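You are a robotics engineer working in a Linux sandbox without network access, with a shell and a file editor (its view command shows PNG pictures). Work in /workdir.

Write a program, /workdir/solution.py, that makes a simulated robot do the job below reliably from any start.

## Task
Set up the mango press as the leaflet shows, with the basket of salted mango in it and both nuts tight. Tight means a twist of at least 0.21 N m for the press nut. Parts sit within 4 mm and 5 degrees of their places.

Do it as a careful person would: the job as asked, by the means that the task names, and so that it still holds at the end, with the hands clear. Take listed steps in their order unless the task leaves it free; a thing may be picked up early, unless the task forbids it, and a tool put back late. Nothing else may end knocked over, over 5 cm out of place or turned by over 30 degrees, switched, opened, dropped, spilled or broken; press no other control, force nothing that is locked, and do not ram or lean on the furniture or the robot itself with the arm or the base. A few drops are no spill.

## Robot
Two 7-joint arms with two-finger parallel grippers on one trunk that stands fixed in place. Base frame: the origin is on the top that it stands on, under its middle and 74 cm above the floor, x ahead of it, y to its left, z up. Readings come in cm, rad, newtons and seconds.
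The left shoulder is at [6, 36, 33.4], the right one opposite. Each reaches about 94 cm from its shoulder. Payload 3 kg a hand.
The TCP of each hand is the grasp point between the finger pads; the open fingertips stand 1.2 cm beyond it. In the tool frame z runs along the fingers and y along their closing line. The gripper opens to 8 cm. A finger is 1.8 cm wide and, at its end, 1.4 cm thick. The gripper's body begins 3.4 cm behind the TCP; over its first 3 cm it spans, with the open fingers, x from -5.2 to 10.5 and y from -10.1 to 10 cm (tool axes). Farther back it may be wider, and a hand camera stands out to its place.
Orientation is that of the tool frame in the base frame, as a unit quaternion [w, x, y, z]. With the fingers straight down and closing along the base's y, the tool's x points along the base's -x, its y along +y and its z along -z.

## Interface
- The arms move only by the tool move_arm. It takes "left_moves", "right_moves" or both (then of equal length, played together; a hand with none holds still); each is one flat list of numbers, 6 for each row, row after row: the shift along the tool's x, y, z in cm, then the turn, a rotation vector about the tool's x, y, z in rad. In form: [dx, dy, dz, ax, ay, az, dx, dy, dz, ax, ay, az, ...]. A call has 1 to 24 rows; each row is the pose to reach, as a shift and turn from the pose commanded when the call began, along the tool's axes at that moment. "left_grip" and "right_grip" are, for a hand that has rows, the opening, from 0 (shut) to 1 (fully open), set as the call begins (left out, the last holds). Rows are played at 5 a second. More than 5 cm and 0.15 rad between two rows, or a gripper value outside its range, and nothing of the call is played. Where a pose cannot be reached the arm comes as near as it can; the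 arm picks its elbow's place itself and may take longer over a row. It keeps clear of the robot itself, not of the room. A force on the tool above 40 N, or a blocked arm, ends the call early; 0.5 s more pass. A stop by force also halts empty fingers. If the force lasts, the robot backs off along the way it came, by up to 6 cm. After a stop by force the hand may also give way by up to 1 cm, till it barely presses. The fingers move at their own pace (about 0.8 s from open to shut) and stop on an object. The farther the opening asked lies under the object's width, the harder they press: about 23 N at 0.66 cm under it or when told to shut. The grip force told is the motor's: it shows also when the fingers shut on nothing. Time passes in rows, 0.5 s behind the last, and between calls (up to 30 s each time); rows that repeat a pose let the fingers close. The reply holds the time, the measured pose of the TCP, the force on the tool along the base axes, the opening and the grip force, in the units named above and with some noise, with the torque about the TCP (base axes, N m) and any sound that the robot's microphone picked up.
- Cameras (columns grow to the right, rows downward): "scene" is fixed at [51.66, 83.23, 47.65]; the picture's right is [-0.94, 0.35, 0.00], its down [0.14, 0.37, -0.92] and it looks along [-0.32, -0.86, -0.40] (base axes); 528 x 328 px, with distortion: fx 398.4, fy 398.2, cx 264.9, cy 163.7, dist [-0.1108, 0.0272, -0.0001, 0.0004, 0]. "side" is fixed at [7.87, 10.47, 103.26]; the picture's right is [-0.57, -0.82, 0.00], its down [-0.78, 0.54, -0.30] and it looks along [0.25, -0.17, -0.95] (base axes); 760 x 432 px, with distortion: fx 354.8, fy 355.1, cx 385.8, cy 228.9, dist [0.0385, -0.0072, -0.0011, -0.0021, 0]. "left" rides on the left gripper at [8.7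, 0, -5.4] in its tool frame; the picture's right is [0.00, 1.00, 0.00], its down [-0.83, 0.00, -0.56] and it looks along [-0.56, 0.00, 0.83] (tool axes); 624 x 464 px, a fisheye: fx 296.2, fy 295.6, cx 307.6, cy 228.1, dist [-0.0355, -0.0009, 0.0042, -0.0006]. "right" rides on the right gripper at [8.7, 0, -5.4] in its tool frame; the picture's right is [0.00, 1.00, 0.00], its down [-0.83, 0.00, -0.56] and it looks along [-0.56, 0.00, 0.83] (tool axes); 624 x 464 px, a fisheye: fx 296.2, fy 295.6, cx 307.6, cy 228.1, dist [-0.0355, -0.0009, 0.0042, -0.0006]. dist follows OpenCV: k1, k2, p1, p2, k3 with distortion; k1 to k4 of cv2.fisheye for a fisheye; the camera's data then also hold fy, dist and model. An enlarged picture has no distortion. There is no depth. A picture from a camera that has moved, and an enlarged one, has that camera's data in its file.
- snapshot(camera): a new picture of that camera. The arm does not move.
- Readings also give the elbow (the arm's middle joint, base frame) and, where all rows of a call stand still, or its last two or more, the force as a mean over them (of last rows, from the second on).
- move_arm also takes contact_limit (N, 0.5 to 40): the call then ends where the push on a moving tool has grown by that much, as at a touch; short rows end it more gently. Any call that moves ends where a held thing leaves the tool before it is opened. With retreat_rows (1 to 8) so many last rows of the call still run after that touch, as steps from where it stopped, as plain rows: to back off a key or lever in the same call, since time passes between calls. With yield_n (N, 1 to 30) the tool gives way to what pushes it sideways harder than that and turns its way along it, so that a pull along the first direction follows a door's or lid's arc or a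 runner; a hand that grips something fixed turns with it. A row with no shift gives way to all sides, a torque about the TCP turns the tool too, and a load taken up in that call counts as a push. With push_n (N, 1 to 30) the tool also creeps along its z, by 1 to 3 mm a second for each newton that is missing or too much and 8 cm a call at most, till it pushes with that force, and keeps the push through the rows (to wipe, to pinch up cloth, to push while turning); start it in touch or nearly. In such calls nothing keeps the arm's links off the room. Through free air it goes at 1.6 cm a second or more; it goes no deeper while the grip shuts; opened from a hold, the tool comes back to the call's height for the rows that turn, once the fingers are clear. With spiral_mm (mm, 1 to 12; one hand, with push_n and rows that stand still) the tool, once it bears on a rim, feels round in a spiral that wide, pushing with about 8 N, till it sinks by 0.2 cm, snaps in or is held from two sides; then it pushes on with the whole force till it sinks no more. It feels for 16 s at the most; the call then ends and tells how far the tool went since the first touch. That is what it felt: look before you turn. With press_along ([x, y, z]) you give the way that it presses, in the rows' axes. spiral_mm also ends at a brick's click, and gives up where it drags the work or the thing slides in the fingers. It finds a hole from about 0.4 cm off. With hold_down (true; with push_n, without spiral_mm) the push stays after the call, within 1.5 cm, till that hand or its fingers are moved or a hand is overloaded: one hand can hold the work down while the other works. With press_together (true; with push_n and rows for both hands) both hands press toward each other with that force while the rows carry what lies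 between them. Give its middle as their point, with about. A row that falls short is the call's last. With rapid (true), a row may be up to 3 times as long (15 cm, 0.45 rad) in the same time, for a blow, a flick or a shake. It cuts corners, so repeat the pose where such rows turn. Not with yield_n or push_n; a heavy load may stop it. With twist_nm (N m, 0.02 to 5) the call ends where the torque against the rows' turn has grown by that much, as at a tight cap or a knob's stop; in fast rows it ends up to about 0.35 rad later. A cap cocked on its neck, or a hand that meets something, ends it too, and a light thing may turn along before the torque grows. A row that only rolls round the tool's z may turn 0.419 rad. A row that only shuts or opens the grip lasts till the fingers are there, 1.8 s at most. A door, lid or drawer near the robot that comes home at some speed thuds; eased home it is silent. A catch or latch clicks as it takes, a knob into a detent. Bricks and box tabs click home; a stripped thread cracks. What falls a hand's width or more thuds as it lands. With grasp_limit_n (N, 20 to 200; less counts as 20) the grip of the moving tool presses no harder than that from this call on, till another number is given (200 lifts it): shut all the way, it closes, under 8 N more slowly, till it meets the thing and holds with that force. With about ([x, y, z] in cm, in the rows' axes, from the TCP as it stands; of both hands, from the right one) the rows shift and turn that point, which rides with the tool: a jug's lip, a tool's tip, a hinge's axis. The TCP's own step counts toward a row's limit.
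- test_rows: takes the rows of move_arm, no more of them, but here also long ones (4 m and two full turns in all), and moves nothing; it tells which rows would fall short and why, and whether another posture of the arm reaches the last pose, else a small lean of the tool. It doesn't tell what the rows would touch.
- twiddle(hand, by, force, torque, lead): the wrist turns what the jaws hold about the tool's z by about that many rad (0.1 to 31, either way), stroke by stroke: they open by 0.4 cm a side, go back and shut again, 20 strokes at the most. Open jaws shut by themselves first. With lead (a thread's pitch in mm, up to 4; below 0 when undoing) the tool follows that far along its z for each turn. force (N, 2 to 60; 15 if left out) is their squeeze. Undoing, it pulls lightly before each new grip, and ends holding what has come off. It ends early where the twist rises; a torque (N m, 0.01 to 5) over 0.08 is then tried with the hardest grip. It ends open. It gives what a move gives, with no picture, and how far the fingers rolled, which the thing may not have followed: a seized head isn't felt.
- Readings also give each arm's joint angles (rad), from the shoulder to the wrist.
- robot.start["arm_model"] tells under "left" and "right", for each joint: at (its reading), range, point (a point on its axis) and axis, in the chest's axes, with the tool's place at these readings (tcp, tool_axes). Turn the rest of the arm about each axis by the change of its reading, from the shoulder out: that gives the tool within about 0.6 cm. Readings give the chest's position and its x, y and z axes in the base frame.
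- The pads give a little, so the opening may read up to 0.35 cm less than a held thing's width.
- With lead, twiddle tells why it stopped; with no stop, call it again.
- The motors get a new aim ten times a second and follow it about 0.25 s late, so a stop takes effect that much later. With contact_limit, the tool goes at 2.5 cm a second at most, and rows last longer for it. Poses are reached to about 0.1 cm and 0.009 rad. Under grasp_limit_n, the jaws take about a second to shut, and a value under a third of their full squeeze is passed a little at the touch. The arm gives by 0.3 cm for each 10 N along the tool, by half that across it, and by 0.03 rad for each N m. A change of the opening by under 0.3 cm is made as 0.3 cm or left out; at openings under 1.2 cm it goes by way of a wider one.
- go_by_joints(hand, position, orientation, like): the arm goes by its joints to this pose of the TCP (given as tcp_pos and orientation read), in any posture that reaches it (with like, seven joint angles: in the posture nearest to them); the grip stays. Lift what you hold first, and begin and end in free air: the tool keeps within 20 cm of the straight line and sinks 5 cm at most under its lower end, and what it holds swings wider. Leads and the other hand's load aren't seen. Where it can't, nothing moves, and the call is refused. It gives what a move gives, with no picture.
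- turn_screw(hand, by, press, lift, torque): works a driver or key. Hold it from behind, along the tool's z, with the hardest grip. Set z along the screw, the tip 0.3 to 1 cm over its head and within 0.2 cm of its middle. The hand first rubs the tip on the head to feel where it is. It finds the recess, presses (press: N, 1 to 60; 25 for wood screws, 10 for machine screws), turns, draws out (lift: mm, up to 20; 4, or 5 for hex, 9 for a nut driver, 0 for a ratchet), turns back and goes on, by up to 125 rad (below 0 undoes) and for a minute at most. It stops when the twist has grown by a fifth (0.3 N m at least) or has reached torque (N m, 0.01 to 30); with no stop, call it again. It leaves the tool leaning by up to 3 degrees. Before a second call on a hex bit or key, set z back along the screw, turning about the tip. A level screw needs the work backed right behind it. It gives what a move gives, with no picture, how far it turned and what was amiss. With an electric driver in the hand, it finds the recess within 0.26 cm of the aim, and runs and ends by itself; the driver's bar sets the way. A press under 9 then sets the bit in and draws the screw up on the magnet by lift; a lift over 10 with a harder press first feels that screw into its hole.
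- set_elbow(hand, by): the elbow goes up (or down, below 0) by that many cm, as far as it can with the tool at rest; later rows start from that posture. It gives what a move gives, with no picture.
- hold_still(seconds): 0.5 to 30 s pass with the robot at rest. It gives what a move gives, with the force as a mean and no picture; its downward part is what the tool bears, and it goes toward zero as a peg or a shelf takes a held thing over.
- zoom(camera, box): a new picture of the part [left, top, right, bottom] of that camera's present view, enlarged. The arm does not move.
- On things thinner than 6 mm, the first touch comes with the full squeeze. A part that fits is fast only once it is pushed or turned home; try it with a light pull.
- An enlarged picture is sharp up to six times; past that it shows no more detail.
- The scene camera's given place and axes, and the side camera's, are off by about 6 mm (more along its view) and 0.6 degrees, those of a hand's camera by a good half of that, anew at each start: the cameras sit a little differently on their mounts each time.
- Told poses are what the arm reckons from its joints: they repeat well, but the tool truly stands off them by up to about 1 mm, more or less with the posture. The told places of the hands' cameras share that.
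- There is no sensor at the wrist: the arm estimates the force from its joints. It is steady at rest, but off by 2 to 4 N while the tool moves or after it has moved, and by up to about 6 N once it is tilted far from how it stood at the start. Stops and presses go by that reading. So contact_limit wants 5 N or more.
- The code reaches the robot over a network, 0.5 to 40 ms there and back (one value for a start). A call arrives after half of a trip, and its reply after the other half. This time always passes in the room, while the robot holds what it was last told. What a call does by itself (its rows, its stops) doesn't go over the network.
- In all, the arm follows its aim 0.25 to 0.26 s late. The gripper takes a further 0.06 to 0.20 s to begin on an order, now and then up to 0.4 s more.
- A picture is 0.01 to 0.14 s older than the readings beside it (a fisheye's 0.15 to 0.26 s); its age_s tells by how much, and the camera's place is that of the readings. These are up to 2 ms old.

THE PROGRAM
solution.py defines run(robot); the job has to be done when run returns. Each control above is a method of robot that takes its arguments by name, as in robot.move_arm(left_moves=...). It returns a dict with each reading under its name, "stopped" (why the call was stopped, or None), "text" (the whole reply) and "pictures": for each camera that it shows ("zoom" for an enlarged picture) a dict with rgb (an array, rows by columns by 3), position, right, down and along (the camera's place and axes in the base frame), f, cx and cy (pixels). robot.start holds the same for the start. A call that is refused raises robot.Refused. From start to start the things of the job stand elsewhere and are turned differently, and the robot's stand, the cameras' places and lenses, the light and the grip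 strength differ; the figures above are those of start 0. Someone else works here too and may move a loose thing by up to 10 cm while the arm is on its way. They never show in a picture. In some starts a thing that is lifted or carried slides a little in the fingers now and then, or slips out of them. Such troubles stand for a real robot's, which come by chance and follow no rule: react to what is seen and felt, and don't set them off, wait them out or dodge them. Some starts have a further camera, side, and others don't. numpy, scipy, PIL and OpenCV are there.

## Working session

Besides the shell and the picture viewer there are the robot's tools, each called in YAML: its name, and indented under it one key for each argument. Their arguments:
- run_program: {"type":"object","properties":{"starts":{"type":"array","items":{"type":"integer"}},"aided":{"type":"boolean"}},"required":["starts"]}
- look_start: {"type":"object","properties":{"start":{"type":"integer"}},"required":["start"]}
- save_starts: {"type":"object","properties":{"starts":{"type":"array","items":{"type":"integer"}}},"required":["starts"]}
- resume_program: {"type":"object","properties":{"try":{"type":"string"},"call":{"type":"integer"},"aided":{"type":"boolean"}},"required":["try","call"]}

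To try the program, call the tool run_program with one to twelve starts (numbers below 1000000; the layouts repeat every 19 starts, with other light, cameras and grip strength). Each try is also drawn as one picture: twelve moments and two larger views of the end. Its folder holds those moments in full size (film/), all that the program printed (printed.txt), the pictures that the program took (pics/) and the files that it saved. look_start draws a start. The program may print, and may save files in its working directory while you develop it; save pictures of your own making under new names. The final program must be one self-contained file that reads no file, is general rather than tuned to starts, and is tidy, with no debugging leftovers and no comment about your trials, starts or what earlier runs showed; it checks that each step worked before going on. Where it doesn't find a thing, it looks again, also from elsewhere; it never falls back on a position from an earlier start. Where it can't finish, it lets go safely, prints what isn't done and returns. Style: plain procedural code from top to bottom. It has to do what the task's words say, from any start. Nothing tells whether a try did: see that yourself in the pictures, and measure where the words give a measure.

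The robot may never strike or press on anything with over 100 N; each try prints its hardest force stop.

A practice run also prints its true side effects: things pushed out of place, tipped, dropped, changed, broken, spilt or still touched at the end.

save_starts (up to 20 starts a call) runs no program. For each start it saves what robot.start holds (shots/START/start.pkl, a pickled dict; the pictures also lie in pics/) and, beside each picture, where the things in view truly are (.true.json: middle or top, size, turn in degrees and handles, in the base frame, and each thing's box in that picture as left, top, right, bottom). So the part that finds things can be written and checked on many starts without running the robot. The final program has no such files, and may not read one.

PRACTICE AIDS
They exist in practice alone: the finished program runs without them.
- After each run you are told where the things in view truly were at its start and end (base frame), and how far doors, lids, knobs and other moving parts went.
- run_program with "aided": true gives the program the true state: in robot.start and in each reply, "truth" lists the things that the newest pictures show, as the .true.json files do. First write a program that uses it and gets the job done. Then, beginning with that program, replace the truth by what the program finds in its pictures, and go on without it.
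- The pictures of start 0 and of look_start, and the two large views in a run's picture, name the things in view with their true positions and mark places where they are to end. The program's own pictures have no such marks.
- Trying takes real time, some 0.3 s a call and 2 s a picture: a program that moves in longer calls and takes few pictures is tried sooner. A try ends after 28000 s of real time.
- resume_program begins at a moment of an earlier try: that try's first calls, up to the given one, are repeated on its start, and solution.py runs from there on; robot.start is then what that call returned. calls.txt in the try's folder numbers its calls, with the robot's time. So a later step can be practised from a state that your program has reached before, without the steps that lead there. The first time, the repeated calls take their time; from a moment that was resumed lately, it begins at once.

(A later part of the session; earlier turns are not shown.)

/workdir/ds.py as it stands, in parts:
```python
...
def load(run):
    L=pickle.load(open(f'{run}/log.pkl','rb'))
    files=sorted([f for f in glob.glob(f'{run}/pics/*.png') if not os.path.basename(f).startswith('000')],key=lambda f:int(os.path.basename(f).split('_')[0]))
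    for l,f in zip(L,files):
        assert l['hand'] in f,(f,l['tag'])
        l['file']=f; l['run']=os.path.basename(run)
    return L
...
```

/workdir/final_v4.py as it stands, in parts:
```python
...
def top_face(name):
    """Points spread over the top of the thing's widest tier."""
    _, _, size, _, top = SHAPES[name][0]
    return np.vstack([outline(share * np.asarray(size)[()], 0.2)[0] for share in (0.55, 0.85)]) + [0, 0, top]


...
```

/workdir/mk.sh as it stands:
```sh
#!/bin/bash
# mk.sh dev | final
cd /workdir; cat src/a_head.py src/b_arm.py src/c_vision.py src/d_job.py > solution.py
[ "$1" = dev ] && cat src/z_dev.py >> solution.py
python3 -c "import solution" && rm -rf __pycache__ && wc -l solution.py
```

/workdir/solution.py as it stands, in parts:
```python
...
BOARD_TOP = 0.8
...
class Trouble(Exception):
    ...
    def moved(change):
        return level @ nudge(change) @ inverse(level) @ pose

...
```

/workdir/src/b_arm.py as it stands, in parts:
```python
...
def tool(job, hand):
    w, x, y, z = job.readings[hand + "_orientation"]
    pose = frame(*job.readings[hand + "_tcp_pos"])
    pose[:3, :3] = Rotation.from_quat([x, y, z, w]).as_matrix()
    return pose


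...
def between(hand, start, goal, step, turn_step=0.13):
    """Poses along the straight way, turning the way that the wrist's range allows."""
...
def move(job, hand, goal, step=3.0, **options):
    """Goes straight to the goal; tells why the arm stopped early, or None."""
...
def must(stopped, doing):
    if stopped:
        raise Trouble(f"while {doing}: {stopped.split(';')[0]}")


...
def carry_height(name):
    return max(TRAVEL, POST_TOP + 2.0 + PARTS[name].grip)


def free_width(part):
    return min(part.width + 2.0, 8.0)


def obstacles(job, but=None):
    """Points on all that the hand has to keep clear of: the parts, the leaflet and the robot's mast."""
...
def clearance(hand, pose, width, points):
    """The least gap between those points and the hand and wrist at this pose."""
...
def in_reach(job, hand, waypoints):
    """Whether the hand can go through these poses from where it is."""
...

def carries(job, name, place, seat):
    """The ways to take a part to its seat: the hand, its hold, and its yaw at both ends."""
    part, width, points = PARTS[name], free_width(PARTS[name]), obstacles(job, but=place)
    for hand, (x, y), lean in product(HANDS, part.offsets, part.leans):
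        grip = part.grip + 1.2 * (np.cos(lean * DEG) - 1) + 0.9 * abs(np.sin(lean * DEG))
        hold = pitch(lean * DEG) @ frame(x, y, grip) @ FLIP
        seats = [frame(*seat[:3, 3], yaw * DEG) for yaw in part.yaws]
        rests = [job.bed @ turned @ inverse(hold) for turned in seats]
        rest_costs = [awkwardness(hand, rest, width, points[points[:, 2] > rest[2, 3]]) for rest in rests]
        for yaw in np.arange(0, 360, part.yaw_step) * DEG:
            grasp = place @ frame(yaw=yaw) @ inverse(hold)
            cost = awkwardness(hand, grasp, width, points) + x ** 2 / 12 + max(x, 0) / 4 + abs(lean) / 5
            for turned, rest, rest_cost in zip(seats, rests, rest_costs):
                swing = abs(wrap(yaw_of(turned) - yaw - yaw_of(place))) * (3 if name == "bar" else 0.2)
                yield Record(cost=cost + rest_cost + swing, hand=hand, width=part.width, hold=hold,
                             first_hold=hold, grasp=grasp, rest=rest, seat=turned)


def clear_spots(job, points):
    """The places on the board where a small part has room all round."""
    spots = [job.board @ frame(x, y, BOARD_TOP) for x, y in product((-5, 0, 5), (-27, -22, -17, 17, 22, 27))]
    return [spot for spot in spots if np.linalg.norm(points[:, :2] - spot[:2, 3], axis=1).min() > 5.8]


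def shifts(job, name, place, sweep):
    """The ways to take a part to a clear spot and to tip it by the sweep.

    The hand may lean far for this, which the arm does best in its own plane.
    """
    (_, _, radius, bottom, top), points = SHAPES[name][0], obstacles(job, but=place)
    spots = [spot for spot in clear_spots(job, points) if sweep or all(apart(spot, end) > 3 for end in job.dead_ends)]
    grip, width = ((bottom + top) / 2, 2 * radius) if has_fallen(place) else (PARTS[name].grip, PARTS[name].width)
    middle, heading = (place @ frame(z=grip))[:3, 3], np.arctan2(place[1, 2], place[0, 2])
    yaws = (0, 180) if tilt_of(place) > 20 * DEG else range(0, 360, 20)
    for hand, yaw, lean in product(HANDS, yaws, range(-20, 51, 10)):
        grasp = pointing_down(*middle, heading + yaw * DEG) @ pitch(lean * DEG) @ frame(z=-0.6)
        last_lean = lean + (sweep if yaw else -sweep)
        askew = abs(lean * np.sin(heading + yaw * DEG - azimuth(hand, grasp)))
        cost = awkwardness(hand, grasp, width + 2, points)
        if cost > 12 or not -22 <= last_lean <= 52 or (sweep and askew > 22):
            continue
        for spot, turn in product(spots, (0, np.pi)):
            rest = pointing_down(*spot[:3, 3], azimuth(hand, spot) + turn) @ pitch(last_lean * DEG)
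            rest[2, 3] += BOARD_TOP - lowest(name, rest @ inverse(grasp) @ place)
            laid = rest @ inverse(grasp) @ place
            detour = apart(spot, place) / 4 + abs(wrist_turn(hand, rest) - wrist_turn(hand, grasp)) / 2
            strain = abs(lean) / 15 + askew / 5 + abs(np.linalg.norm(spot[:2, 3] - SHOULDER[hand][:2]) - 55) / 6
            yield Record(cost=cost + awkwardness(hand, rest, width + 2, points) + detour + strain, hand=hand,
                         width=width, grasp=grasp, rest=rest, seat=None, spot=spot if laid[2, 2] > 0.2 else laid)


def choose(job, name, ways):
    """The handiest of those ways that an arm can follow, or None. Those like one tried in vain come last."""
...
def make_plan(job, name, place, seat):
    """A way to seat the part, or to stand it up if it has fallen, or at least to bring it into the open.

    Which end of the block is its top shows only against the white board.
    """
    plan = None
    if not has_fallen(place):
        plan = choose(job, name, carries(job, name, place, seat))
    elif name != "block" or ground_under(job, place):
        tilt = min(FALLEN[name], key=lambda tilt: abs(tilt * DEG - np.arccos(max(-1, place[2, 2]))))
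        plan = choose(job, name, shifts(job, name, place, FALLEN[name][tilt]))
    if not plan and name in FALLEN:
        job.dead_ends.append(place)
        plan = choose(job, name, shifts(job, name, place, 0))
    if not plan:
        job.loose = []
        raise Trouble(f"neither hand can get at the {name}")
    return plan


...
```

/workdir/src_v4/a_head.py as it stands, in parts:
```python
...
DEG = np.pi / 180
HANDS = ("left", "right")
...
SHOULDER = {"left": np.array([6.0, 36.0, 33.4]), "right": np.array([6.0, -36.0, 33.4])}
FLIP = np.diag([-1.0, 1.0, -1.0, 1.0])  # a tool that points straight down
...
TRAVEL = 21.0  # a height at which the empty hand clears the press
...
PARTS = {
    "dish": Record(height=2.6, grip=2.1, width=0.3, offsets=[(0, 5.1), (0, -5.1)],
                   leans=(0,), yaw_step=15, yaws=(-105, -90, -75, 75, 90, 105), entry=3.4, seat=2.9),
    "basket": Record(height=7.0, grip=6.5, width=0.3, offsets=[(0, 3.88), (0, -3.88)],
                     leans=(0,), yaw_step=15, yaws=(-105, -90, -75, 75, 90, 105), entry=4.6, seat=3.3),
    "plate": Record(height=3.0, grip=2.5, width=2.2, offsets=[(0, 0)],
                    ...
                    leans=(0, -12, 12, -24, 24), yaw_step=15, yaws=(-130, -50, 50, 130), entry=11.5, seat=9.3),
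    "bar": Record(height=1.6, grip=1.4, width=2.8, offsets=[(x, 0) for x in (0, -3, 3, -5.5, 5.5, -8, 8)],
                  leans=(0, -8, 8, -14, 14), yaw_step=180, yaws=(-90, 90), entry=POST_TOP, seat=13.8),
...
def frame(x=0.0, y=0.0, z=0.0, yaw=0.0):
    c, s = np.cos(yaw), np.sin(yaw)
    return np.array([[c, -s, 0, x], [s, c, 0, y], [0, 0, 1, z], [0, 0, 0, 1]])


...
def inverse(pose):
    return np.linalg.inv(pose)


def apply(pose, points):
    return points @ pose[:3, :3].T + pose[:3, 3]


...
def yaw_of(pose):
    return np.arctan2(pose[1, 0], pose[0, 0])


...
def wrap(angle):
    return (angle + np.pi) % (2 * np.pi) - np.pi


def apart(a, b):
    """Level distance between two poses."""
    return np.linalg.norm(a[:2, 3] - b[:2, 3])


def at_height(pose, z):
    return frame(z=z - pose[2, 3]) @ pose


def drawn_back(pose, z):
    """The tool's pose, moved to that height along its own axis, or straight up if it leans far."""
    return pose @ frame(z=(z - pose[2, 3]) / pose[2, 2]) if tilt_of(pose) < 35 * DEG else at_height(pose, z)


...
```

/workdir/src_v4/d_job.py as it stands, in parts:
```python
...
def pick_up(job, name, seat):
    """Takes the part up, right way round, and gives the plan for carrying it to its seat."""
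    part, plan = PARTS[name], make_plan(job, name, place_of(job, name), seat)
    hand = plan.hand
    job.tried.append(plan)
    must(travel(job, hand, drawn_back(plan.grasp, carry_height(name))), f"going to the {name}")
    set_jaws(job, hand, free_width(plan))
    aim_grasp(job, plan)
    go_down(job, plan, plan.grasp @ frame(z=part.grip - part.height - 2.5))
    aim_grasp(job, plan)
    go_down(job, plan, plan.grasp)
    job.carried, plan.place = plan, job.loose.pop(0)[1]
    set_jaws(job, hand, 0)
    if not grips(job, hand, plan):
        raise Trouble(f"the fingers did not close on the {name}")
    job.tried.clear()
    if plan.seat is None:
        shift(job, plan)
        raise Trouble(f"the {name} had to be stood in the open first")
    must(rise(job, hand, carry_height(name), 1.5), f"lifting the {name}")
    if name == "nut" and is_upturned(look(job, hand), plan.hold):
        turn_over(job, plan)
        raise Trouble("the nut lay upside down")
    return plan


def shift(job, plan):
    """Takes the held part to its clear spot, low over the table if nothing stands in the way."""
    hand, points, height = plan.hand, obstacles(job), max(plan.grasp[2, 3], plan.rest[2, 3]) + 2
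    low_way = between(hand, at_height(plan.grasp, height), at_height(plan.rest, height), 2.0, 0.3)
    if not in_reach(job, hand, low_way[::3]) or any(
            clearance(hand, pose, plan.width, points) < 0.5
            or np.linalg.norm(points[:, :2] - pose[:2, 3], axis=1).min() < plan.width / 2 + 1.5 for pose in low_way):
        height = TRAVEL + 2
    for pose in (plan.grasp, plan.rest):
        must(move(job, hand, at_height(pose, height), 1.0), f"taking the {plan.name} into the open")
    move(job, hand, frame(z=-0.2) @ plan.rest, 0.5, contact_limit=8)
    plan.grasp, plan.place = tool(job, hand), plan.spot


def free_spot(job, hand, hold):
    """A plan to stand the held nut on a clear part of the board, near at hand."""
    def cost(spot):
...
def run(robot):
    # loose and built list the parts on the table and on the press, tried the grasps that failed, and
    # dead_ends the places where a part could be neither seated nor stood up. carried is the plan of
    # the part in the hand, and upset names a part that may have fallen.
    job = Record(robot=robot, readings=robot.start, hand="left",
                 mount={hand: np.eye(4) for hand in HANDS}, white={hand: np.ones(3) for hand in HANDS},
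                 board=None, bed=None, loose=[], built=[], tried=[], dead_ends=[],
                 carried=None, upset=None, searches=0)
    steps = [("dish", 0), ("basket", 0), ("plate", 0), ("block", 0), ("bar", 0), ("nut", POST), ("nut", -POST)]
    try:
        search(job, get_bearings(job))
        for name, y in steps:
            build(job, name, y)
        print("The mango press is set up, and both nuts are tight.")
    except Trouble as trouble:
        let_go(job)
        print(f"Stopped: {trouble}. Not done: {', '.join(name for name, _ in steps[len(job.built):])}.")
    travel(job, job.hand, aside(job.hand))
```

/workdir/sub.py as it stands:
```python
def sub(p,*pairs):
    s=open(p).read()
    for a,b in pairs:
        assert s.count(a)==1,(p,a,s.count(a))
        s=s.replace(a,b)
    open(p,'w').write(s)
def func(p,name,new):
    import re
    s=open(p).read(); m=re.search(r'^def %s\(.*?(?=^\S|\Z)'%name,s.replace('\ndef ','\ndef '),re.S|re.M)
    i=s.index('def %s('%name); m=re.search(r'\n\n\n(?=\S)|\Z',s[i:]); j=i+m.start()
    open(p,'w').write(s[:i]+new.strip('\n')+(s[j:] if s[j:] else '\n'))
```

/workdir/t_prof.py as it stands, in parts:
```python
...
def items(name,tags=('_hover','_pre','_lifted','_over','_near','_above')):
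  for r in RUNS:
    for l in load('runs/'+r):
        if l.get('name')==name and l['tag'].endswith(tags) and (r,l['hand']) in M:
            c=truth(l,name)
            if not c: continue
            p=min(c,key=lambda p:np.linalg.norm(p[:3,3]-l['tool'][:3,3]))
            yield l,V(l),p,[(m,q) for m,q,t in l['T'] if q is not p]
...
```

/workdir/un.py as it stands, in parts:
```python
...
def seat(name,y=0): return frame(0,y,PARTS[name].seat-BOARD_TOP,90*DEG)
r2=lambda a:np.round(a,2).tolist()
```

```bash
cd /workdir && python3 - <<'E'
from sub import sub,func
sub('src/a_head.py',("offsets=[(x, 0) for x in (0, -3, 3, -5.5, 5.5, -8, 8)],","offsets=[(0, 0), (-3, 0), (3, 0)],"))
sub('src/b_arm.py',
('''def carries(job, name, place, seat):
    """The ways to take a part to its seat: the hand, its hold, and its yaw at both ends."""''',
'''def carries(job, name, place, offsets, seats):
    """The ways to take a part to one of the seats, given in the bed's frame: the hand, its hold and its yaw."""'''),
("product(HANDS, part.offsets, part.leans)","product(HANDS, offsets, part.leans)"),
('''        seats = [frame(*seat[:3, 3], yaw * DEG) for yaw in part.yaws]
        rests = [job.bed @ turned @ inverse(hold) for turned in seats]
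''','''        rests = [job.bed @ seat @ inverse(hold) for seat in seats]
'''),
('''            for turned, rest, rest_cost in zip(seats, rests, rest_costs):
                swing = abs(wrap(yaw_of(turned) - yaw''','''            for seat, rest, rest_cost in zip(seats, rests, rest_costs):
                swing = abs(wrap(yaw_of(seat) - yaw'''),
("rest=rest, seat=turned)","rest=rest, seat=seat)"),
('''def shifts(job, name, place, sweep):''','''def lay_outs(job, place):
    """The ways to take the bar near an end and lay it in the open. Held so, it would jam on the posts."""
    bar, points = PARTS["bar"], obstacles(job, but=place)
    spots = [spot @ frame(yaw=yaw * DEG) for spot in clear_spots(job, points) for yaw in range(0, 360, 90)
             if all(apart(spot, frame(*SHOULDER[hand])) > 24 for hand in HANDS)]
    seats = [inverse(job.bed) @ spot for spot in spots
             if (np.abs(apply(inverse(spot), points)[:, :2]) > [11.5, 4.5]).any(1).all()
             and clearance(job.hand, spot @ frame(z=bar.grip) @ FLIP, free_width(bar), points) > 1]
    for way in carries(job, "bar", place, [(x, 0) for x in (-5.5, 5.5, -8, 8)], seats):
        way.spot, way.seat = job.bed @ way.seat, None
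        way.cost += 6 + apart(way.spot, place) / 8
        yield way


def shifts(job, name, place, sweep):'''),
('''        plan = choose(job, name, carries(job, name, place, seat))
''','''        seats = [frame(*seat[:3, 3], yaw * DEG) for yaw in PARTS[name].yaws]
        ways = carries(job, name, place, PARTS[name].offsets, seats)
        plan = choose(job, name, [*ways, *lay_outs(job, place)] if name == "bar" else ways)
'''))
sub('src/d_job.py',("had to be stood in the open first","had to be put in the open first"))
func('src/d_job.py','shift','''
def shift(job, plan):
    """Takes the held part to its clear spot, low over the table if nothing stands in the way."""
    hand, points, height = plan.hand, obstacles(job), max(plan.grasp[2, 3], plan.rest[2, 3]) + 2
    extent = np.linalg.norm(apply(plan.place, top_face(plan.name))[:, :2] - plan.grasp[:2, 3], axis=1).max()
    ends = at_height(plan.grasp, height), at_height(plan.rest, height)
    low_way = between(hand, *ends, 2.0, 0.3)
    if not in_reach(job, hand, low_way[::3]) or any(
            clearance(hand, pose, plan.width, points) < 0.5
            or np.linalg.norm(points[:, :2] - pose[:2, 3], axis=1).min() < extent + 2 for pose in low_way):
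        ends = drawn_back(plan.grasp, carry_height(plan.name)), at_height(plan.rest, TRAVEL + 2)
    for pose in ends:
        must(move(job, hand, pose, 1.0), f"taking the {plan.name} into the open")
    move(job, hand, frame(z=-0.2) @ plan.rest, 0.5, contact_limit=8)
    plan.grasp, plan.place = tool(job, hand), plan.spot
''')
E
cat > t_lo.py <<'E'
from un import *
import time,glob,re,collections
seen={}
for f in sorted(glob.glob('runs/0[3-6]*/log.pkl')):
    run=os.path.dirname(f); k=int(run.split('start')[1])%19
    L=pickle.load(open(f,'rb')) if False else ds.pickle.load(open(f,'rb'))
    c=[l for l in L if len(l['built'])==4 and l.get('loose') and any(n=='bar' for n,p in l['loose'])]
    if c: seen[k]=c[0]
for k,l in sorted(seen.items()):
    job=Record(board=l['board'],bed=l['bed'],built=l['built'],loose=list(l['loose']),hand='left')
    place=[p for n,p in job.loose if n=='bar'][0]; t=time.time()
    W=sorted((w for w in lay_outs(job,place) if w.cost<np.inf),key=lambda w:w.cost); dt=time.time()-t
    D=sorted((w for w in carries(job,'bar',place,PARTS['bar'].offsets,[frame(0,0,13,y*DEG) for y in (-90,90)]) if w.cost<np.inf),key=lambda w:w.cost)
    f=lambda w:f"{w.hand[0]}{w.hold[0,3]:+.0f} {w.cost:.1f}"
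    print(k,r2(place[:2,3]),'direct',f(D[0]),'| lay',len(W),f(W[0]),r2(W[0].spot[:2,3]),round(yaw_of(W[0].spot)/DEG),'spots',len({tuple(r2(w.spot[:2,3])) for w in W}),f'{dt:.1f}s')
E
python3 t_lo.py && ./mk.sh dev
```

```text
0 [23.69, -18.97] direct l+0 3.8 | lay 344 l-6 19.0 [27.93, -18.65] 0 spots 5 0.5s
1 [23.76, -19.04] direct l+0 3.8 | lay 994 l+6 18.5 [27.94, -23.73] -180 spots 7 0.6s
2 [23.73, -23.93] direct l+3 4.9 | lay 857 l+5 23.1 [32.88, 25.34] -90 spots 5 0.6s
3 [23.81, -18.95] direct l+0 3.8 | lay 572 l+6 27.0 [32.91, 25.23] 0 spots 4 0.4s
4 [23.66, -18.96] direct l+0 3.9 | lay 572 l+6 27.0 [32.86, 25.34] 0 spots 4 0.4s
5 [23.89, -26.71] direct l+0 5.0 | lay 624 l+6 18.4 [27.93, -18.86] -180 spots 4 0.4s
6 [23.73, -18.93] direct l-3 4.6 | lay 498 l+6 25.1 [33.02, 25.39] 0 spots 3 0.4s
7 [23.75, -19.03] direct l-3 4.6 | lay 572 l+6 25.8 [32.95, 25.18] 0 spots 4 0.4s
8 [23.74, -18.82] direct l+0 3.7 | lay 419 r+8 31.9 [28.11, 20.38] -180 spots 4 0.4s
9 [23.69, -28.92] direct l-3 5.9 | lay 871 l+6 21.8 [32.89, 20.52] -90 spots 5 0.6s
10 [23.88, -18.92] direct l+0 3.8 | lay 633 l-6 13.8 [28.0, -23.74] -90 spots 4 0.4s
11 [23.79, -18.86] direct l+0 3.8 | lay 494 l+6 26.9 [33.03, 25.26] 0 spots 3 0.3s
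12 [21.59, -26.2] direct l+0 5.9 | lay 756 l-6 17.4 [27.94, -18.65] 0 spots 5 0.4s
13 [18.68, -18.82] direct l+0 3.9 | lay 98 l+5 27.0 [27.92, 25.41] 0 spots 1 0.1s
14 [23.83, -18.93] direct l+0 3.8 | lay 498 l+6 24.5 [32.94, 25.28] 0 spots 3 0.3s
15 [18.74, -23.89] direct l+0 3.9 | lay 348 l+5 29.4 [27.99, 20.35] 0 spots 2 0.3s
16 [23.78, -18.87] direct l-3 8.2 | lay 494 l+8 27.4 [33.11, 25.23] 0 spots 3 0.3sTraceback (most recent call last):
  File "/workdir/t_lo.py", line 15, in <module>
    print(k,r2(place[:2,3]),'direct',f(D[0]),'| lay',len(W),f(W[0]),r2(W[0].spot[:2,3]),round(yaw_of(W[0].spot)/DEG),'spots',len({tuple(r2(w.spot[:2,3])) for w in W}),f'{dt:.1f}s')
                                       ~^^^
IndexError: list index out of range
```

```bash
cd /workdir && sed -i "s/f(D\[0\])/D and f(D[0])/" t_lo.py && python3 t_lo.py | tail -2 && ./mk.sh dev
```

```text
16 [23.78, -18.87] direct l-3 8.2 | lay 494 l+8 27.4 [33.11, 25.23] 0 spots 3 0.3s
17 [18.73, -28.92] direct [] | lay 409 l+8 27.5 [27.9, 20.37] -90 spots 4 0.4s
1550 solution.py
Traceback (most recent call last):
  File "/workdir/t_lo.py", line 15, in <module>
    print(k,r2(place[:2,3]),'direct',D and f(D[0]),'| lay',len(W),f(W[0]),r2(W[0].spot[:2,3]),round(yaw_of(W[0].spot)/DEG),'spots',len({tuple(r2(w.spot[:2,3])) for w in W}),f'{dt:.1f}s')
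                                                                    ~^^^
IndexError: list index out of range
```

run_program:
  starts: [126,107,131,112,69]
  aided: true

```text
start 126: the program ran to its end; ended at 1015 s after 658 calls; force stops 0; side effects: none; picture: runs/072_start126/film.png
truly, at the start (base frame, cm): brine dish middle [38.2, 22.8, 2.1], turned -90.0 degrees; mango basket middle [38.8, -16.2, 4.3], turned -90.0 degrees; pressing plate middle [23.4, 20.7, 2.3], turned -173.0 degrees; pressure block middle [35.0, 33.3, 3.5], turned 157.0 degrees; press bar middle [21.7, -26.1, 1.6], turned -48.0 degrees; press nut middle [23.9, -10.8, 1.5], turned 155.0 degrees; press nut middle [39.2, -25.6, 1.5], turned 177.0 degrees; mango press leaflet middle [58.2, 11.3, 13.3], turned -93.0 degrees; press bed middle [33.0, 3.3, 8.6], turned -90.0 degrees
truly, at the end (base frame, cm): brine dish middle [32.6, 3.3, 4.2], turned -122.0 degrees; mango basket middle [32.7, 3.4, 6.8], turned -88.0 degrees; pressing plate middle [32.6, 3.3, 10.0], turned -149.0 degrees; pressure block middle [32.6, 3.3, 12.0], turned 167.0 degrees; press bar middle [32.7, 3.3, 14.6], turned 90.0 degrees; press nut middle [32.7, -4.5, 16.1], turned 146.0 degrees; press nut middle [32.7, 11.1, 16.1], turned -122.0 degrees; mango press leaflet middle [58.2, 11.3, 13.3], turned -93.0 degrees
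Trying the bar again: the bar had to be put in the open first.
The mango press is set up, and both nuts are tight.

start 107: the program ran to its end; ended at 1057 s after 645 calls; force stops 0; side effects: none; picture: runs/072_start107/film.png
truly, at the start (base frame, cm): brine dish middle [38.2, 22.8, 2.1], turned -90.0 degrees; mango basket middle [38.8, -16.2, 4.3], turned -90.0 degrees; pressing plate middle [23.4, 20.7, 2.3], turned -173.0 degrees; pressure block middle [35.0, 33.3, 3.5], turned 157.0 degrees; press bar middle [21.7, -26.1, 1.6], turned -48.0 degrees; press nut middle [23.9, -10.8, 1.5], turned 155.0 degrees; press nut middle [39.2, -25.6, 1.5], turned 177.0 degrees; mango press leaflet middle [58.2, 11.3, 13.3], turned -93.0 degrees; press bed middle [33.0, 3.3, 8.6], turned -90.0 degrees; press work board middle [33.0, 3.3, 0.4], turned -90.0 degrees
truly, at the end (base frame, cm): brine dish middle [33.0, 3.3, 4.2], turned -121.0 degrees; mango basket middle [33.1, 3.4, 6.8], turned -88.0 degrees; pressing plate middle [33.0, 3.3, 10.0], turned -149.0 degrees; pressure block middle [33.0, 3.3, 12.0], turned 168.0 degrees; press bar middle [32.9, 3.3, 14.6], turned -91.0 degrees; press nut middle [33.1, 11.2, 16.1], turned 136.0 degrees; press nut middle [32.9, -4.4, 16.1], turned -126.0 degrees; mango press leaflet middle [58.2, 11.3, 13.3], turned -93.0 degrees
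Trying the bar again: the bar had to be put in the open first.
The mango press is set up, and both nuts are tight.

start 131: the program ran to its end; ended at 1139 s after 652 calls; force stops 0; side effects: none; picture: runs/072_start131/film.png
truly, at the start (base frame, cm): brine dish middle [33.2, 12.8, 2.1], turned -90.0 degrees; mango basket middle [33.8, -26.2, 4.3], turned -90.0 degrees; pressing plate middle [17.0, 18.1, 2.3], turned -179.0 degrees; pressure block middle [32.9, 23.5, 3.5], turned 46.0 degrees; press bar middle [18.8, -28.9, 1.6], turned -90.0 degrees; press nut middle [23.7, -26.8, 1.5], turned -123.0 degrees; press nut middle [23.4, -32.7, 1.5], turned -110.0 degrees; mango press leaflet middle [54.1, -7.9, 13.3], turned -91.0 degrees; press bed middle [28.0, -6.7, 8.6], turned -90.0 degrees
truly, at the end (base frame, cm): brine dish middle [27.6, -6.6, 4.2], turned -105.0 degrees; mango basket middle [27.6, -6.6, 6.8], turned -62.0 degrees; pressing plate middle [27.7, -6.6, 10.0], turned 174.0 degrees; pressure block middle [27.6, -6.7, 12.0], turned 39.0 degrees; press bar middle [27.6, -6.6, 14.6], turned 87.0 degrees; press nut middle [28.0, 1.1, 16.1], turned -137.0 degrees; press nut middle [27.2, -14.5, 16.1], turned -128.0 degrees; mango press leaflet middle [54.1, -7.9, 13.3], turned -91.0 degrees
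Trying the bar again: the bar had to be put in the open first.
The mango press is set up, and both nuts are tight.

start 112: the program ran to its end; ended at 1136 s after 692 calls; force stops 0; side effects: none; picture: runs/072_start112/film.png
truly, at the start (base frame, cm): brine dish middle [33.2, 12.8, 2.1], turned -90.0 degrees; mango basket middle [33.8, -26.2, 4.3], turned -90.0 degrees; pressing plate middle [17.0, 18.1, 2.3], turned -179.0 degrees; pressure block middle [32.9, 23.5, 3.5], turned 46.0 degrees; press bar middle [18.8, -28.9, 1.6], turned -90.0 degrees; press nut middle [23.7, -26.8, 1.5], turned -123.0 degrees; press nut middle [23.4, -32.7, 1.5], turned -110.0 degrees; mango press leaflet middle [54.1, -7.9, 13.3], turned -91.0 degrees; press bed middle [28.0, -6.7, 8.6], turned -90.0 degrees; press work board middle [28.0, -6.7, 0.4], turned -90.0 degrees
truly, at the end (base frame, cm): brine dish middle [28.0, -6.6, 4.2], turned -105.0 degrees; mango basket middle [28.1, -6.5, 6.8], turned -58.0 degrees; pressing plate middle [28.1, -6.6, 10.0], turned 175.0 degrees; pressure block middle [28.2, -6.6, 12.0], turned 40.0 degrees; press bar middle [28.0, -6.6, 14.6], turned 89.0 degrees; press nut middle [28.1, 1.2, 16.1], turned -129.0 degrees; press nut middle [27.8, -14.4, 16.1], turned -63.0 degrees; mango press leaflet middle [54.1, -7.9, 13.3], turned -91.0 degrees
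Trying the bar again: the bar had to be put in the open first.
Trying the bar again: while lifting the bar: stopped in row 4 (right hand): the held thing left the tool.
Trying the nut again: while reaching for the nut: the arm fell short.
The mango press is set up, and both nuts are tight.

start 69: the program ran to its end; ended at 1247 s after 791 calls; force stops 0; side effects: none; picture: runs/072_start69/film.png
truly, at the start (base frame, cm): brine dish middle [38.2, 22.8, 2.1], turned -90.0 degrees; mango basket middle [38.8, -16.2, 4.3], turned -90.0 degrees; pressing plate middle [23.4, 20.7, 2.3], turned -173.0 degrees; pressure block middle [35.0, 33.3, 3.5], turned 157.0 degrees; press bar middle [21.7, -26.1, 1.6], turned -48.0 degrees; press nut middle [23.9, -10.8, 1.5], turned 155.0 degrees; press nut middle [39.2, -25.6, 1.5], turned 177.0 degrees; mango press leaflet middle [58.2, 11.3, 13.3], turned -93.0 degrees; press bed middle [33.0, 3.3, 8.6], turned -90.0 degrees; press work board middle [33.0, 3.3, 0.4], turned -90.0 degrees
truly, at the end (base frame, cm): brine dish middle [32.8, 3.2, 4.2], turned -121.0 degrees; mango basket middle [32.8, 3.2, 6.8], turned -91.0 degrees; pressing plate middle [32.8, 3.2, 10.0], turned -149.0 degrees; pressure block middle [32.8, 3.2, 12.0], turned 166.0 degrees; press bar middle [32.8, 3.1, 14.6], turned 89.0 degrees; press nut middle [32.7, -4.6, 16.1], turned 149.0 degrees; press nut middle [32.9, 11.0, 16.1], turned -123.0 degrees; mango press leaflet middle [58.2, 11.3, 13.3], turned -93.0 degrees
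Trying the bar again: the bar had to be put in the open first.
Trying the nut again: while lifting the nut: stopped in row 4 (right hand): the held thing left the tool.
Trying the nut again: while lifting the nut: stopped in row 4 (right hand): the held thing left the tool.
Trying the nut again: while lifting the nut: stopped in row 5 (right hand): the held thing left the tool.
Trying the nut again: while lifting the nut: stopped in row 10 (left hand): the held thing left the tool.
Trying the nut again: while lifting the nut: stopped in row 6 (left hand): the held thing left the tool.
The mango press is set up, and both nuts are tight.
```

```bash
cd /workdir; grep -hE "SHIFT|PLAN bar|held bar .* foot 1[3-6]|ELBOW|passed its|fell short" runs/072_*/log.txt | cut -c1-140; ./rep.sh 072 | grep grip | cut -c1-200; python3 - <<'E'
from sub import sub
sub('src/b_arm.py',
('''def clear_spots(job, points):
    """The places on the board where a small part has room all round."""
    spots = [job.board @ frame(x, y, BOARD_TOP) for x, y in product((-5, 0, 5), (-27, -22, -17, 17, 22, 27))]
    return [spot for spot in spots if np.linalg.norm(points[:, :2] - spot[:2, 3], axis=1).min() > 5.8]
''','''def clear_spots(job, points, but=()):
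    """The places on the board where a small part has room all round."""
    spots = [job.board @ frame(x, y, BOARD_TOP) for x, y in product((-5, 0, 5), (-27, -22, -17, 17, 22, 27))]
    return [spot for spot in spots if np.linalg.norm(points[:, :2] - spot[:2, 3], axis=1).min() > 5.8
            and all(apart(spot, place) > 3 for place in but)]
'''),
('''    spots = [spot @ frame(yaw=yaw * DEG) for spot in clear_spots(job, points) for yaw in range(0, 360, 90)
             if all(apart(spot, frame(*SHOULDER[hand])) > 24 for hand in HANDS)]
''','''    spots = [spot @ frame(yaw=yaw * DEG) for spot in clear_spots(job, points, but=[place, *job.dead_ends])
             for yaw in range(0, 360, 90) if all(apart(spot, frame(*SHOULDER[hand])) > 22.4 for hand in HANDS)]
'''),
('''    spots = [spot for spot in clear_spots(job, points) if sweep or all(apart(spot, end) > 3 for end in job.dead_ends)]
''','''    spots = clear_spots(job, points, but=[] if sweep else [place, *job.dead_ends])
'''),
("        job.dead_ends.append(place)\n",""))
sub('src/d_job.py',
('''    plan.grasp, plan.place = tool(job, hand), plan.spot
''','''    job.dead_ends.append(plan.place)
    plan.grasp, plan.place = tool(job, hand), plan.spot
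'''),
('''    # dead_ends the places where a part could be neither seated nor stood up. carried is the plan of
    # the part in the hand, and upset names a part that may have fallen.
''','''    # dead_ends the places from which a part had to be moved. carried is the plan of the part in
    # the hand, and upset names a part that may have fallen.
'''))
E
sed -i "s/hand='left')/hand='left',dead_ends=[])/" t_lo.py; python3 t_lo.py | cut -c1-100 | tail -8
```

```text
[278 p37] SHIFT bar left [25.48, -30.05, 2.2] -48 -> [28.07, -29.16, 2.2] -90 lean 0 0 cost 18.6 room 3.4
[329 p39] PLAN bar left [28.06, -23.66, 2.2] -90 -> [33.14, 3.45, 15.27] -90 lean 0 0 cost 3.2 room 3.4
[373 p45]   held bar [0.01, 0.15, 1.31] [0.01, 0.32, -0.11] foot 13.83 0.76 open 2.73 err [0.1, 0.09, 0.03] tilt 0 yaw -90
[272 p36] SHIFT bar left [18.79, -23.4, 2.31] 90 -> [33.44, 20.36, 2.31] 0 lean 8 8 cost 31.7 room 1.0
[336 p38] PLAN bar right [27.94, 20.34, 2.2] -180 -> [28.04, -6.67, 15.28] 90 lean 0 0 cost 8.8 room 3.0
[372 p40] PLAN bar right [27.99, 20.32, 2.18] -180 -> [28.04, -6.67, 15.28] 90 lean 0 0 cost 8.3 room 2.9
[415 p46]   held bar [-0.09, -0.0, 1.43] [-0.01, 0.02, 0.01] foot 13.76 0.67 open 2.76 err [0.05, 0.07, -0.04] tilt 0 yaw 90
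[791 p69] LET GO while reaching for the nut: the arm fell short
[270 p37] SHIFT bar left [25.37, -30.17, 2.2] 132 -> [33.45, -18.58, 2.2] -180 lean 0 0 cost 22.5 room 3.4
[320 p39] PLAN bar left [27.95, -18.59, 2.31] -180 -> [32.94, 3.34, 15.42] -90 lean 8 8 cost 10.5 room 2.0
[365 p45]   held bar [-0.06, -0.01, 1.43] [-0.0, 0.11, 0.04] foot 13.85 0.79 open 2.75 err [-0.02, 0.16, 0.05] tilt 0 yaw 91
[286 p37] SHIFT bar left [18.78, -23.34, 2.38] 90 -> [33.43, 20.46, 2.38] 0 lean 14 14 cost 31.6 room 1.2
[353 p39] PLAN bar right [27.93, 20.45, 2.2] -180 -> [27.98, -6.58, 15.26] 90 lean 0 0 cost 8.8 room 3.0
[404 p45]   held bar [0.03, 0.09, 1.4] [-0.01, -0.01, -0.08] foot 13.76 0.67 open 2.73 err [-0.07, -0.0, -0.04] tilt 0 yaw 90
[271 p36] SHIFT bar left [25.25, -30.24, 2.2] 132 -> [33.46, -18.7, 2.2] -180 lean 0 0 cost 22.7 room 3.4
[327 p38] PLAN bar left [27.96, -18.7, 2.2] -180 -> [32.95, 3.29, 15.32] -90 lean 0 0 cost 10.5 room 1.1
[371 p44]   held bar [0.1, -0.03, 1.38] [-0.01, -2.32, -0.18] foot 14.58 0.68 open 2.75 err [-0.06, 0.01, -0.02] tilt 3 yaw 90
[390 p48]   held bar [0.11, -0.04, 1.4] [0.01, 0.5, -0.07] foot 13.78 0.71 open 2.75 err [-0.01, 0.1, -0.02] tilt 0 yaw 90
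072_start107 grip 35.8 | <0> 18 <-77> 18 <-154> 4R <67> <67> <72> <72> <74> <74> <75> <75> <75> | <0> 18 <-76> 18 <-157> 4R <14> <14> <17> <18> <18> <20> <20> <20> <20> 
072_start112 grip 22.1 | <0> 18 <-84> 18 <-162> 5R <14> <14> <14> <15> <16> <16> <16> <17> <17> | <0> 18 <-74> 18 <-151> 2R <8> <8> <16> <16> <16> <17> <17> <17> <17> 
072_start126 grip 31.9 | <0> 18 <-75> 18 <-154> 2R <9> <9> <16> <16> <16> <16> <17> <17> <17> | <0> 18 <-79> 18 <-157> 3R <9> <9> <17> <18> <19> <19> <20> <20> <20> 
072_start131 grip 31.4 | <0> 18 <-79> 18 <-156> 4R <12> <12> <19> <19> <20> <20> <20> <20> <20> | <0> 18 <-73> 18 <-160> 7 <10> <11> <11> <20> <20> <21> <21> <22> <22> <22> 
072_start69 grip 29.2 | <0> 18 <-77> 18 <-156> 3R <9> <9> <14> <16> <16> <17> <17> <17> <17> | <0> 18 <-78> 18 <-156> 6R <12> <12> <14> <16> <16> <17> <17> <18> <18> 
11 [23.79, -18.86] direct l+0 3.8 | lay 779 l+6 26.9 [33.03, 25.26] 0 spots 4 0.6s
12 [21.59, -26.2] direct l+0 5.9 | lay 1052 l-6 17.4 [27.94, -18.65] 0 spots 6 0.6s
13 [18.68, -18.82] direct l+0 3.9 | lay 422 l+5 27.0 [27.92, 25.41] 0 spots 3 0.4s
14 [23.83, -18.93] direct l+0 3.8 | lay 783 l+6 24.5 [32.94, 25.28] 0 spots 4 0.5s
15 [18.74, -23.89] direct l+0 3.9 | lay 498 l+5 29.4 [27.99, 20.35] 0 spots 3 0.4s
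16 [23.78, -18.87] direct l-3 8.2 | lay 779 l+8 27.4 [33.11, 25.23] 0 spots 4 0.5s
17 [18.73, -28.92] direct [] | lay 619 l+8 27.5 [27.9, 20.37] -90 spots 5 0.6s
18 [17.21, -17.47] direct l+0 5.0 | lay 104 l+5 27.8 [27.85, 30.24] 0 spots 1 0.2s
```

```bash
cd /workdir && cat mk.sh && ./mk.sh final && wc -l solution.py && awk 'length>120' solution.py | head && python -m pyflakes solution.py; diff final_v4.py solution.py
```

```text
#!/bin/bash
# mk.sh dev | final
cd /workdir; cat src/a_head.py src/b_arm.py src/c_vision.py src/d_job.py > solution.py
[ "$1" = dev ] && cat src/z_dev.py >> solution.py
python3 -c "import solution" && rm -rf __pycache__ && wc -l solution.py
1467 solution.py
1467 solution.py
82c82
<     "bar": Record(height=1.6, grip=1.4, width=2.8, offsets=[(x, 0) for x in (0, -3, 3, -5.5, 5.5, -8, 8)],
---
>     "bar": Record(height=1.6, grip=1.4, width=2.8, offsets=[(0, 0), (-3, 0), (3, 0)],
454,455c454,455
< def carries(job, name, place, seat):
<     """The ways to take a part to its seat: the hand, its hold, and its yaw at both ends."""
---
> def carries(job, name, place, offsets, seats):
>     """The ways to take a part to one of the seats, given in the bed's frame: the hand, its hold and its yaw."""
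457c457
<     for hand, (x, y), lean in product(HANDS, part.offsets, part.leans):
---
>     for hand, (x, y), lean in product(HANDS, offsets, part.leans):
460,461c460
<         seats = [frame(*seat[:3, 3], yaw * DEG) for yaw in part.yaws]
<         rests = [job.bed @ turned @ inverse(hold) for turned in seats]
---
>         rests = [job.bed @ seat @ inverse(hold) for seat in seats]
466,467c465,466
<             for turned, rest, rest_cost in zip(seats, rests, rest_costs):
<                 swing = abs(wrap(yaw_of(turned) - yaw - yaw_of(place))) * (3 if name == "bar" else 0.2)
---
>             for seat, rest, rest_cost in zip(seats, rests, rest_costs):
>                 swing = abs(wrap(yaw_of(seat) - yaw - yaw_of(place))) * (3 if name == "bar" else 0.2)
469c468
<                              first_hold=hold, grasp=grasp, rest=rest, seat=turned)
---
>                              first_hold=hold, grasp=grasp, rest=rest, seat=seat)
472c471
< def clear_spots(job, points):
---
> def clear_spots(job, points, but=()):
475c474,489
<     return [spot for spot in spots if np.linalg.norm(points[:, :2] - spot[:2, 3], axis=1).min() > 5.8]
---
>     return [spot for spot in spots if np.linalg.norm(points[:, :2] - spot[:2, 3], axis=1).min() > 5.8
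>             and all(apart(spot, place) > 3 for place in but)]
> 
> 
> def lay_outs(job, place):
>     """The ways to take the bar near an end and lay it in the open. Held so, it would jam on the posts."""
>     bar, points = PARTS["bar"], obstacles(job, but=place)
>     spots = [spot @ frame(yaw=yaw * DEG) for spot in clear_spots(job, points, but=[place, *job.dead_ends])
>              for yaw in range(0, 360, 90) if all(apart(spot, frame(*SHOULDER[hand])) > 22.4 for hand in HANDS)]
>     seats = [inverse(job.bed) @ spot for spot in spots
>              if (np.abs(apply(inverse(spot), points)[:, :2]) > [11.5, 4.5]).any(1).all()
>              and clearance(job.hand, spot @ frame(z=bar.grip) @ FLIP, free_width(bar), points) > 1]
>     for way in carries(job, "bar", place, [(x, 0) for x in (-5.5, 5.5, -8, 8)], seats):
>         way.spot, way.seat = job.bed @ way.seat, None
>         way.cost += 6 + apart(way.spot, place) / 8
>         yield way
484c498
<     spots = [spot for spot in clear_spots(job, points) if sweep or all(apart(spot, end) > 3 for end in job.dead_ends)]
---
>     spots = clear_spots(job, points, but=[] if sweep else [place, *job.dead_ends])
536c550,552
<         plan = choose(job, name, carries(job, name, place, seat))
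---
>         seats = [frame(*seat[:3, 3], yaw * DEG) for yaw in PARTS[name].yaws]
>         ways = carries(job, name, place, PARTS[name].offsets, seats)
>         plan = choose(job, name, [*ways, *lay_outs(job, place)] if name == "bar" else ways)
541d556
<         job.dead_ends.append(place)
1158c1173
<         raise Trouble(f"the {name} had to be stood in the open first")
---
>         raise Trouble(f"the {name} had to be put in the open first")
1169c1184,1186
<     low_way = between(hand, at_height(plan.grasp, height), at_height(plan.rest, height), 2.0, 0.3)
---
>     extent = np.linalg.norm(apply(plan.place, top_face(plan.name))[:, :2] - plan.grasp[:2, 3], axis=1).max()
>     ends = at_height(plan.grasp, height), at_height(plan.rest, height)
>     low_way = between(hand, *ends, 2.0, 0.3)
1172,1175c1189,1192
<             or np.linalg.norm(points[:, :2] - pose[:2, 3], axis=1).min() < plan.width / 2 + 1.5 for pose in low_way):
<         height = TRAVEL + 2
<     for pose in (plan.grasp, plan.rest):
<         must(move(job, hand, at_height(pose, height), 1.0), f"taking the {plan.name} into the open")
---
>             or np.linalg.norm(points[:, :2] - pose[:2, 3], axis=1).min() < extent + 2 for pose in low_way):
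>         ends = drawn_back(plan.grasp, carry_height(plan.name)), at_height(plan.rest, TRAVEL + 2)
>     for pose in ends:
>         must(move(job, hand, pose, 1.0), f"taking the {plan.name} into the open")
1176a1194
>     job.dead_ends.append(plan.place)
1434,1435c1452,1453
<     # dead_ends the places where a part could be neither seated nor stood up. carried is the plan of
<     # the part in the hand, and upset names a part that may have fallen.
---
>     # dead_ends the places from which a part had to be moved. carried is the plan of the part in
>     # the hand, and upset names a part that may have fallen.
python3.13: No module named pyflakes
```

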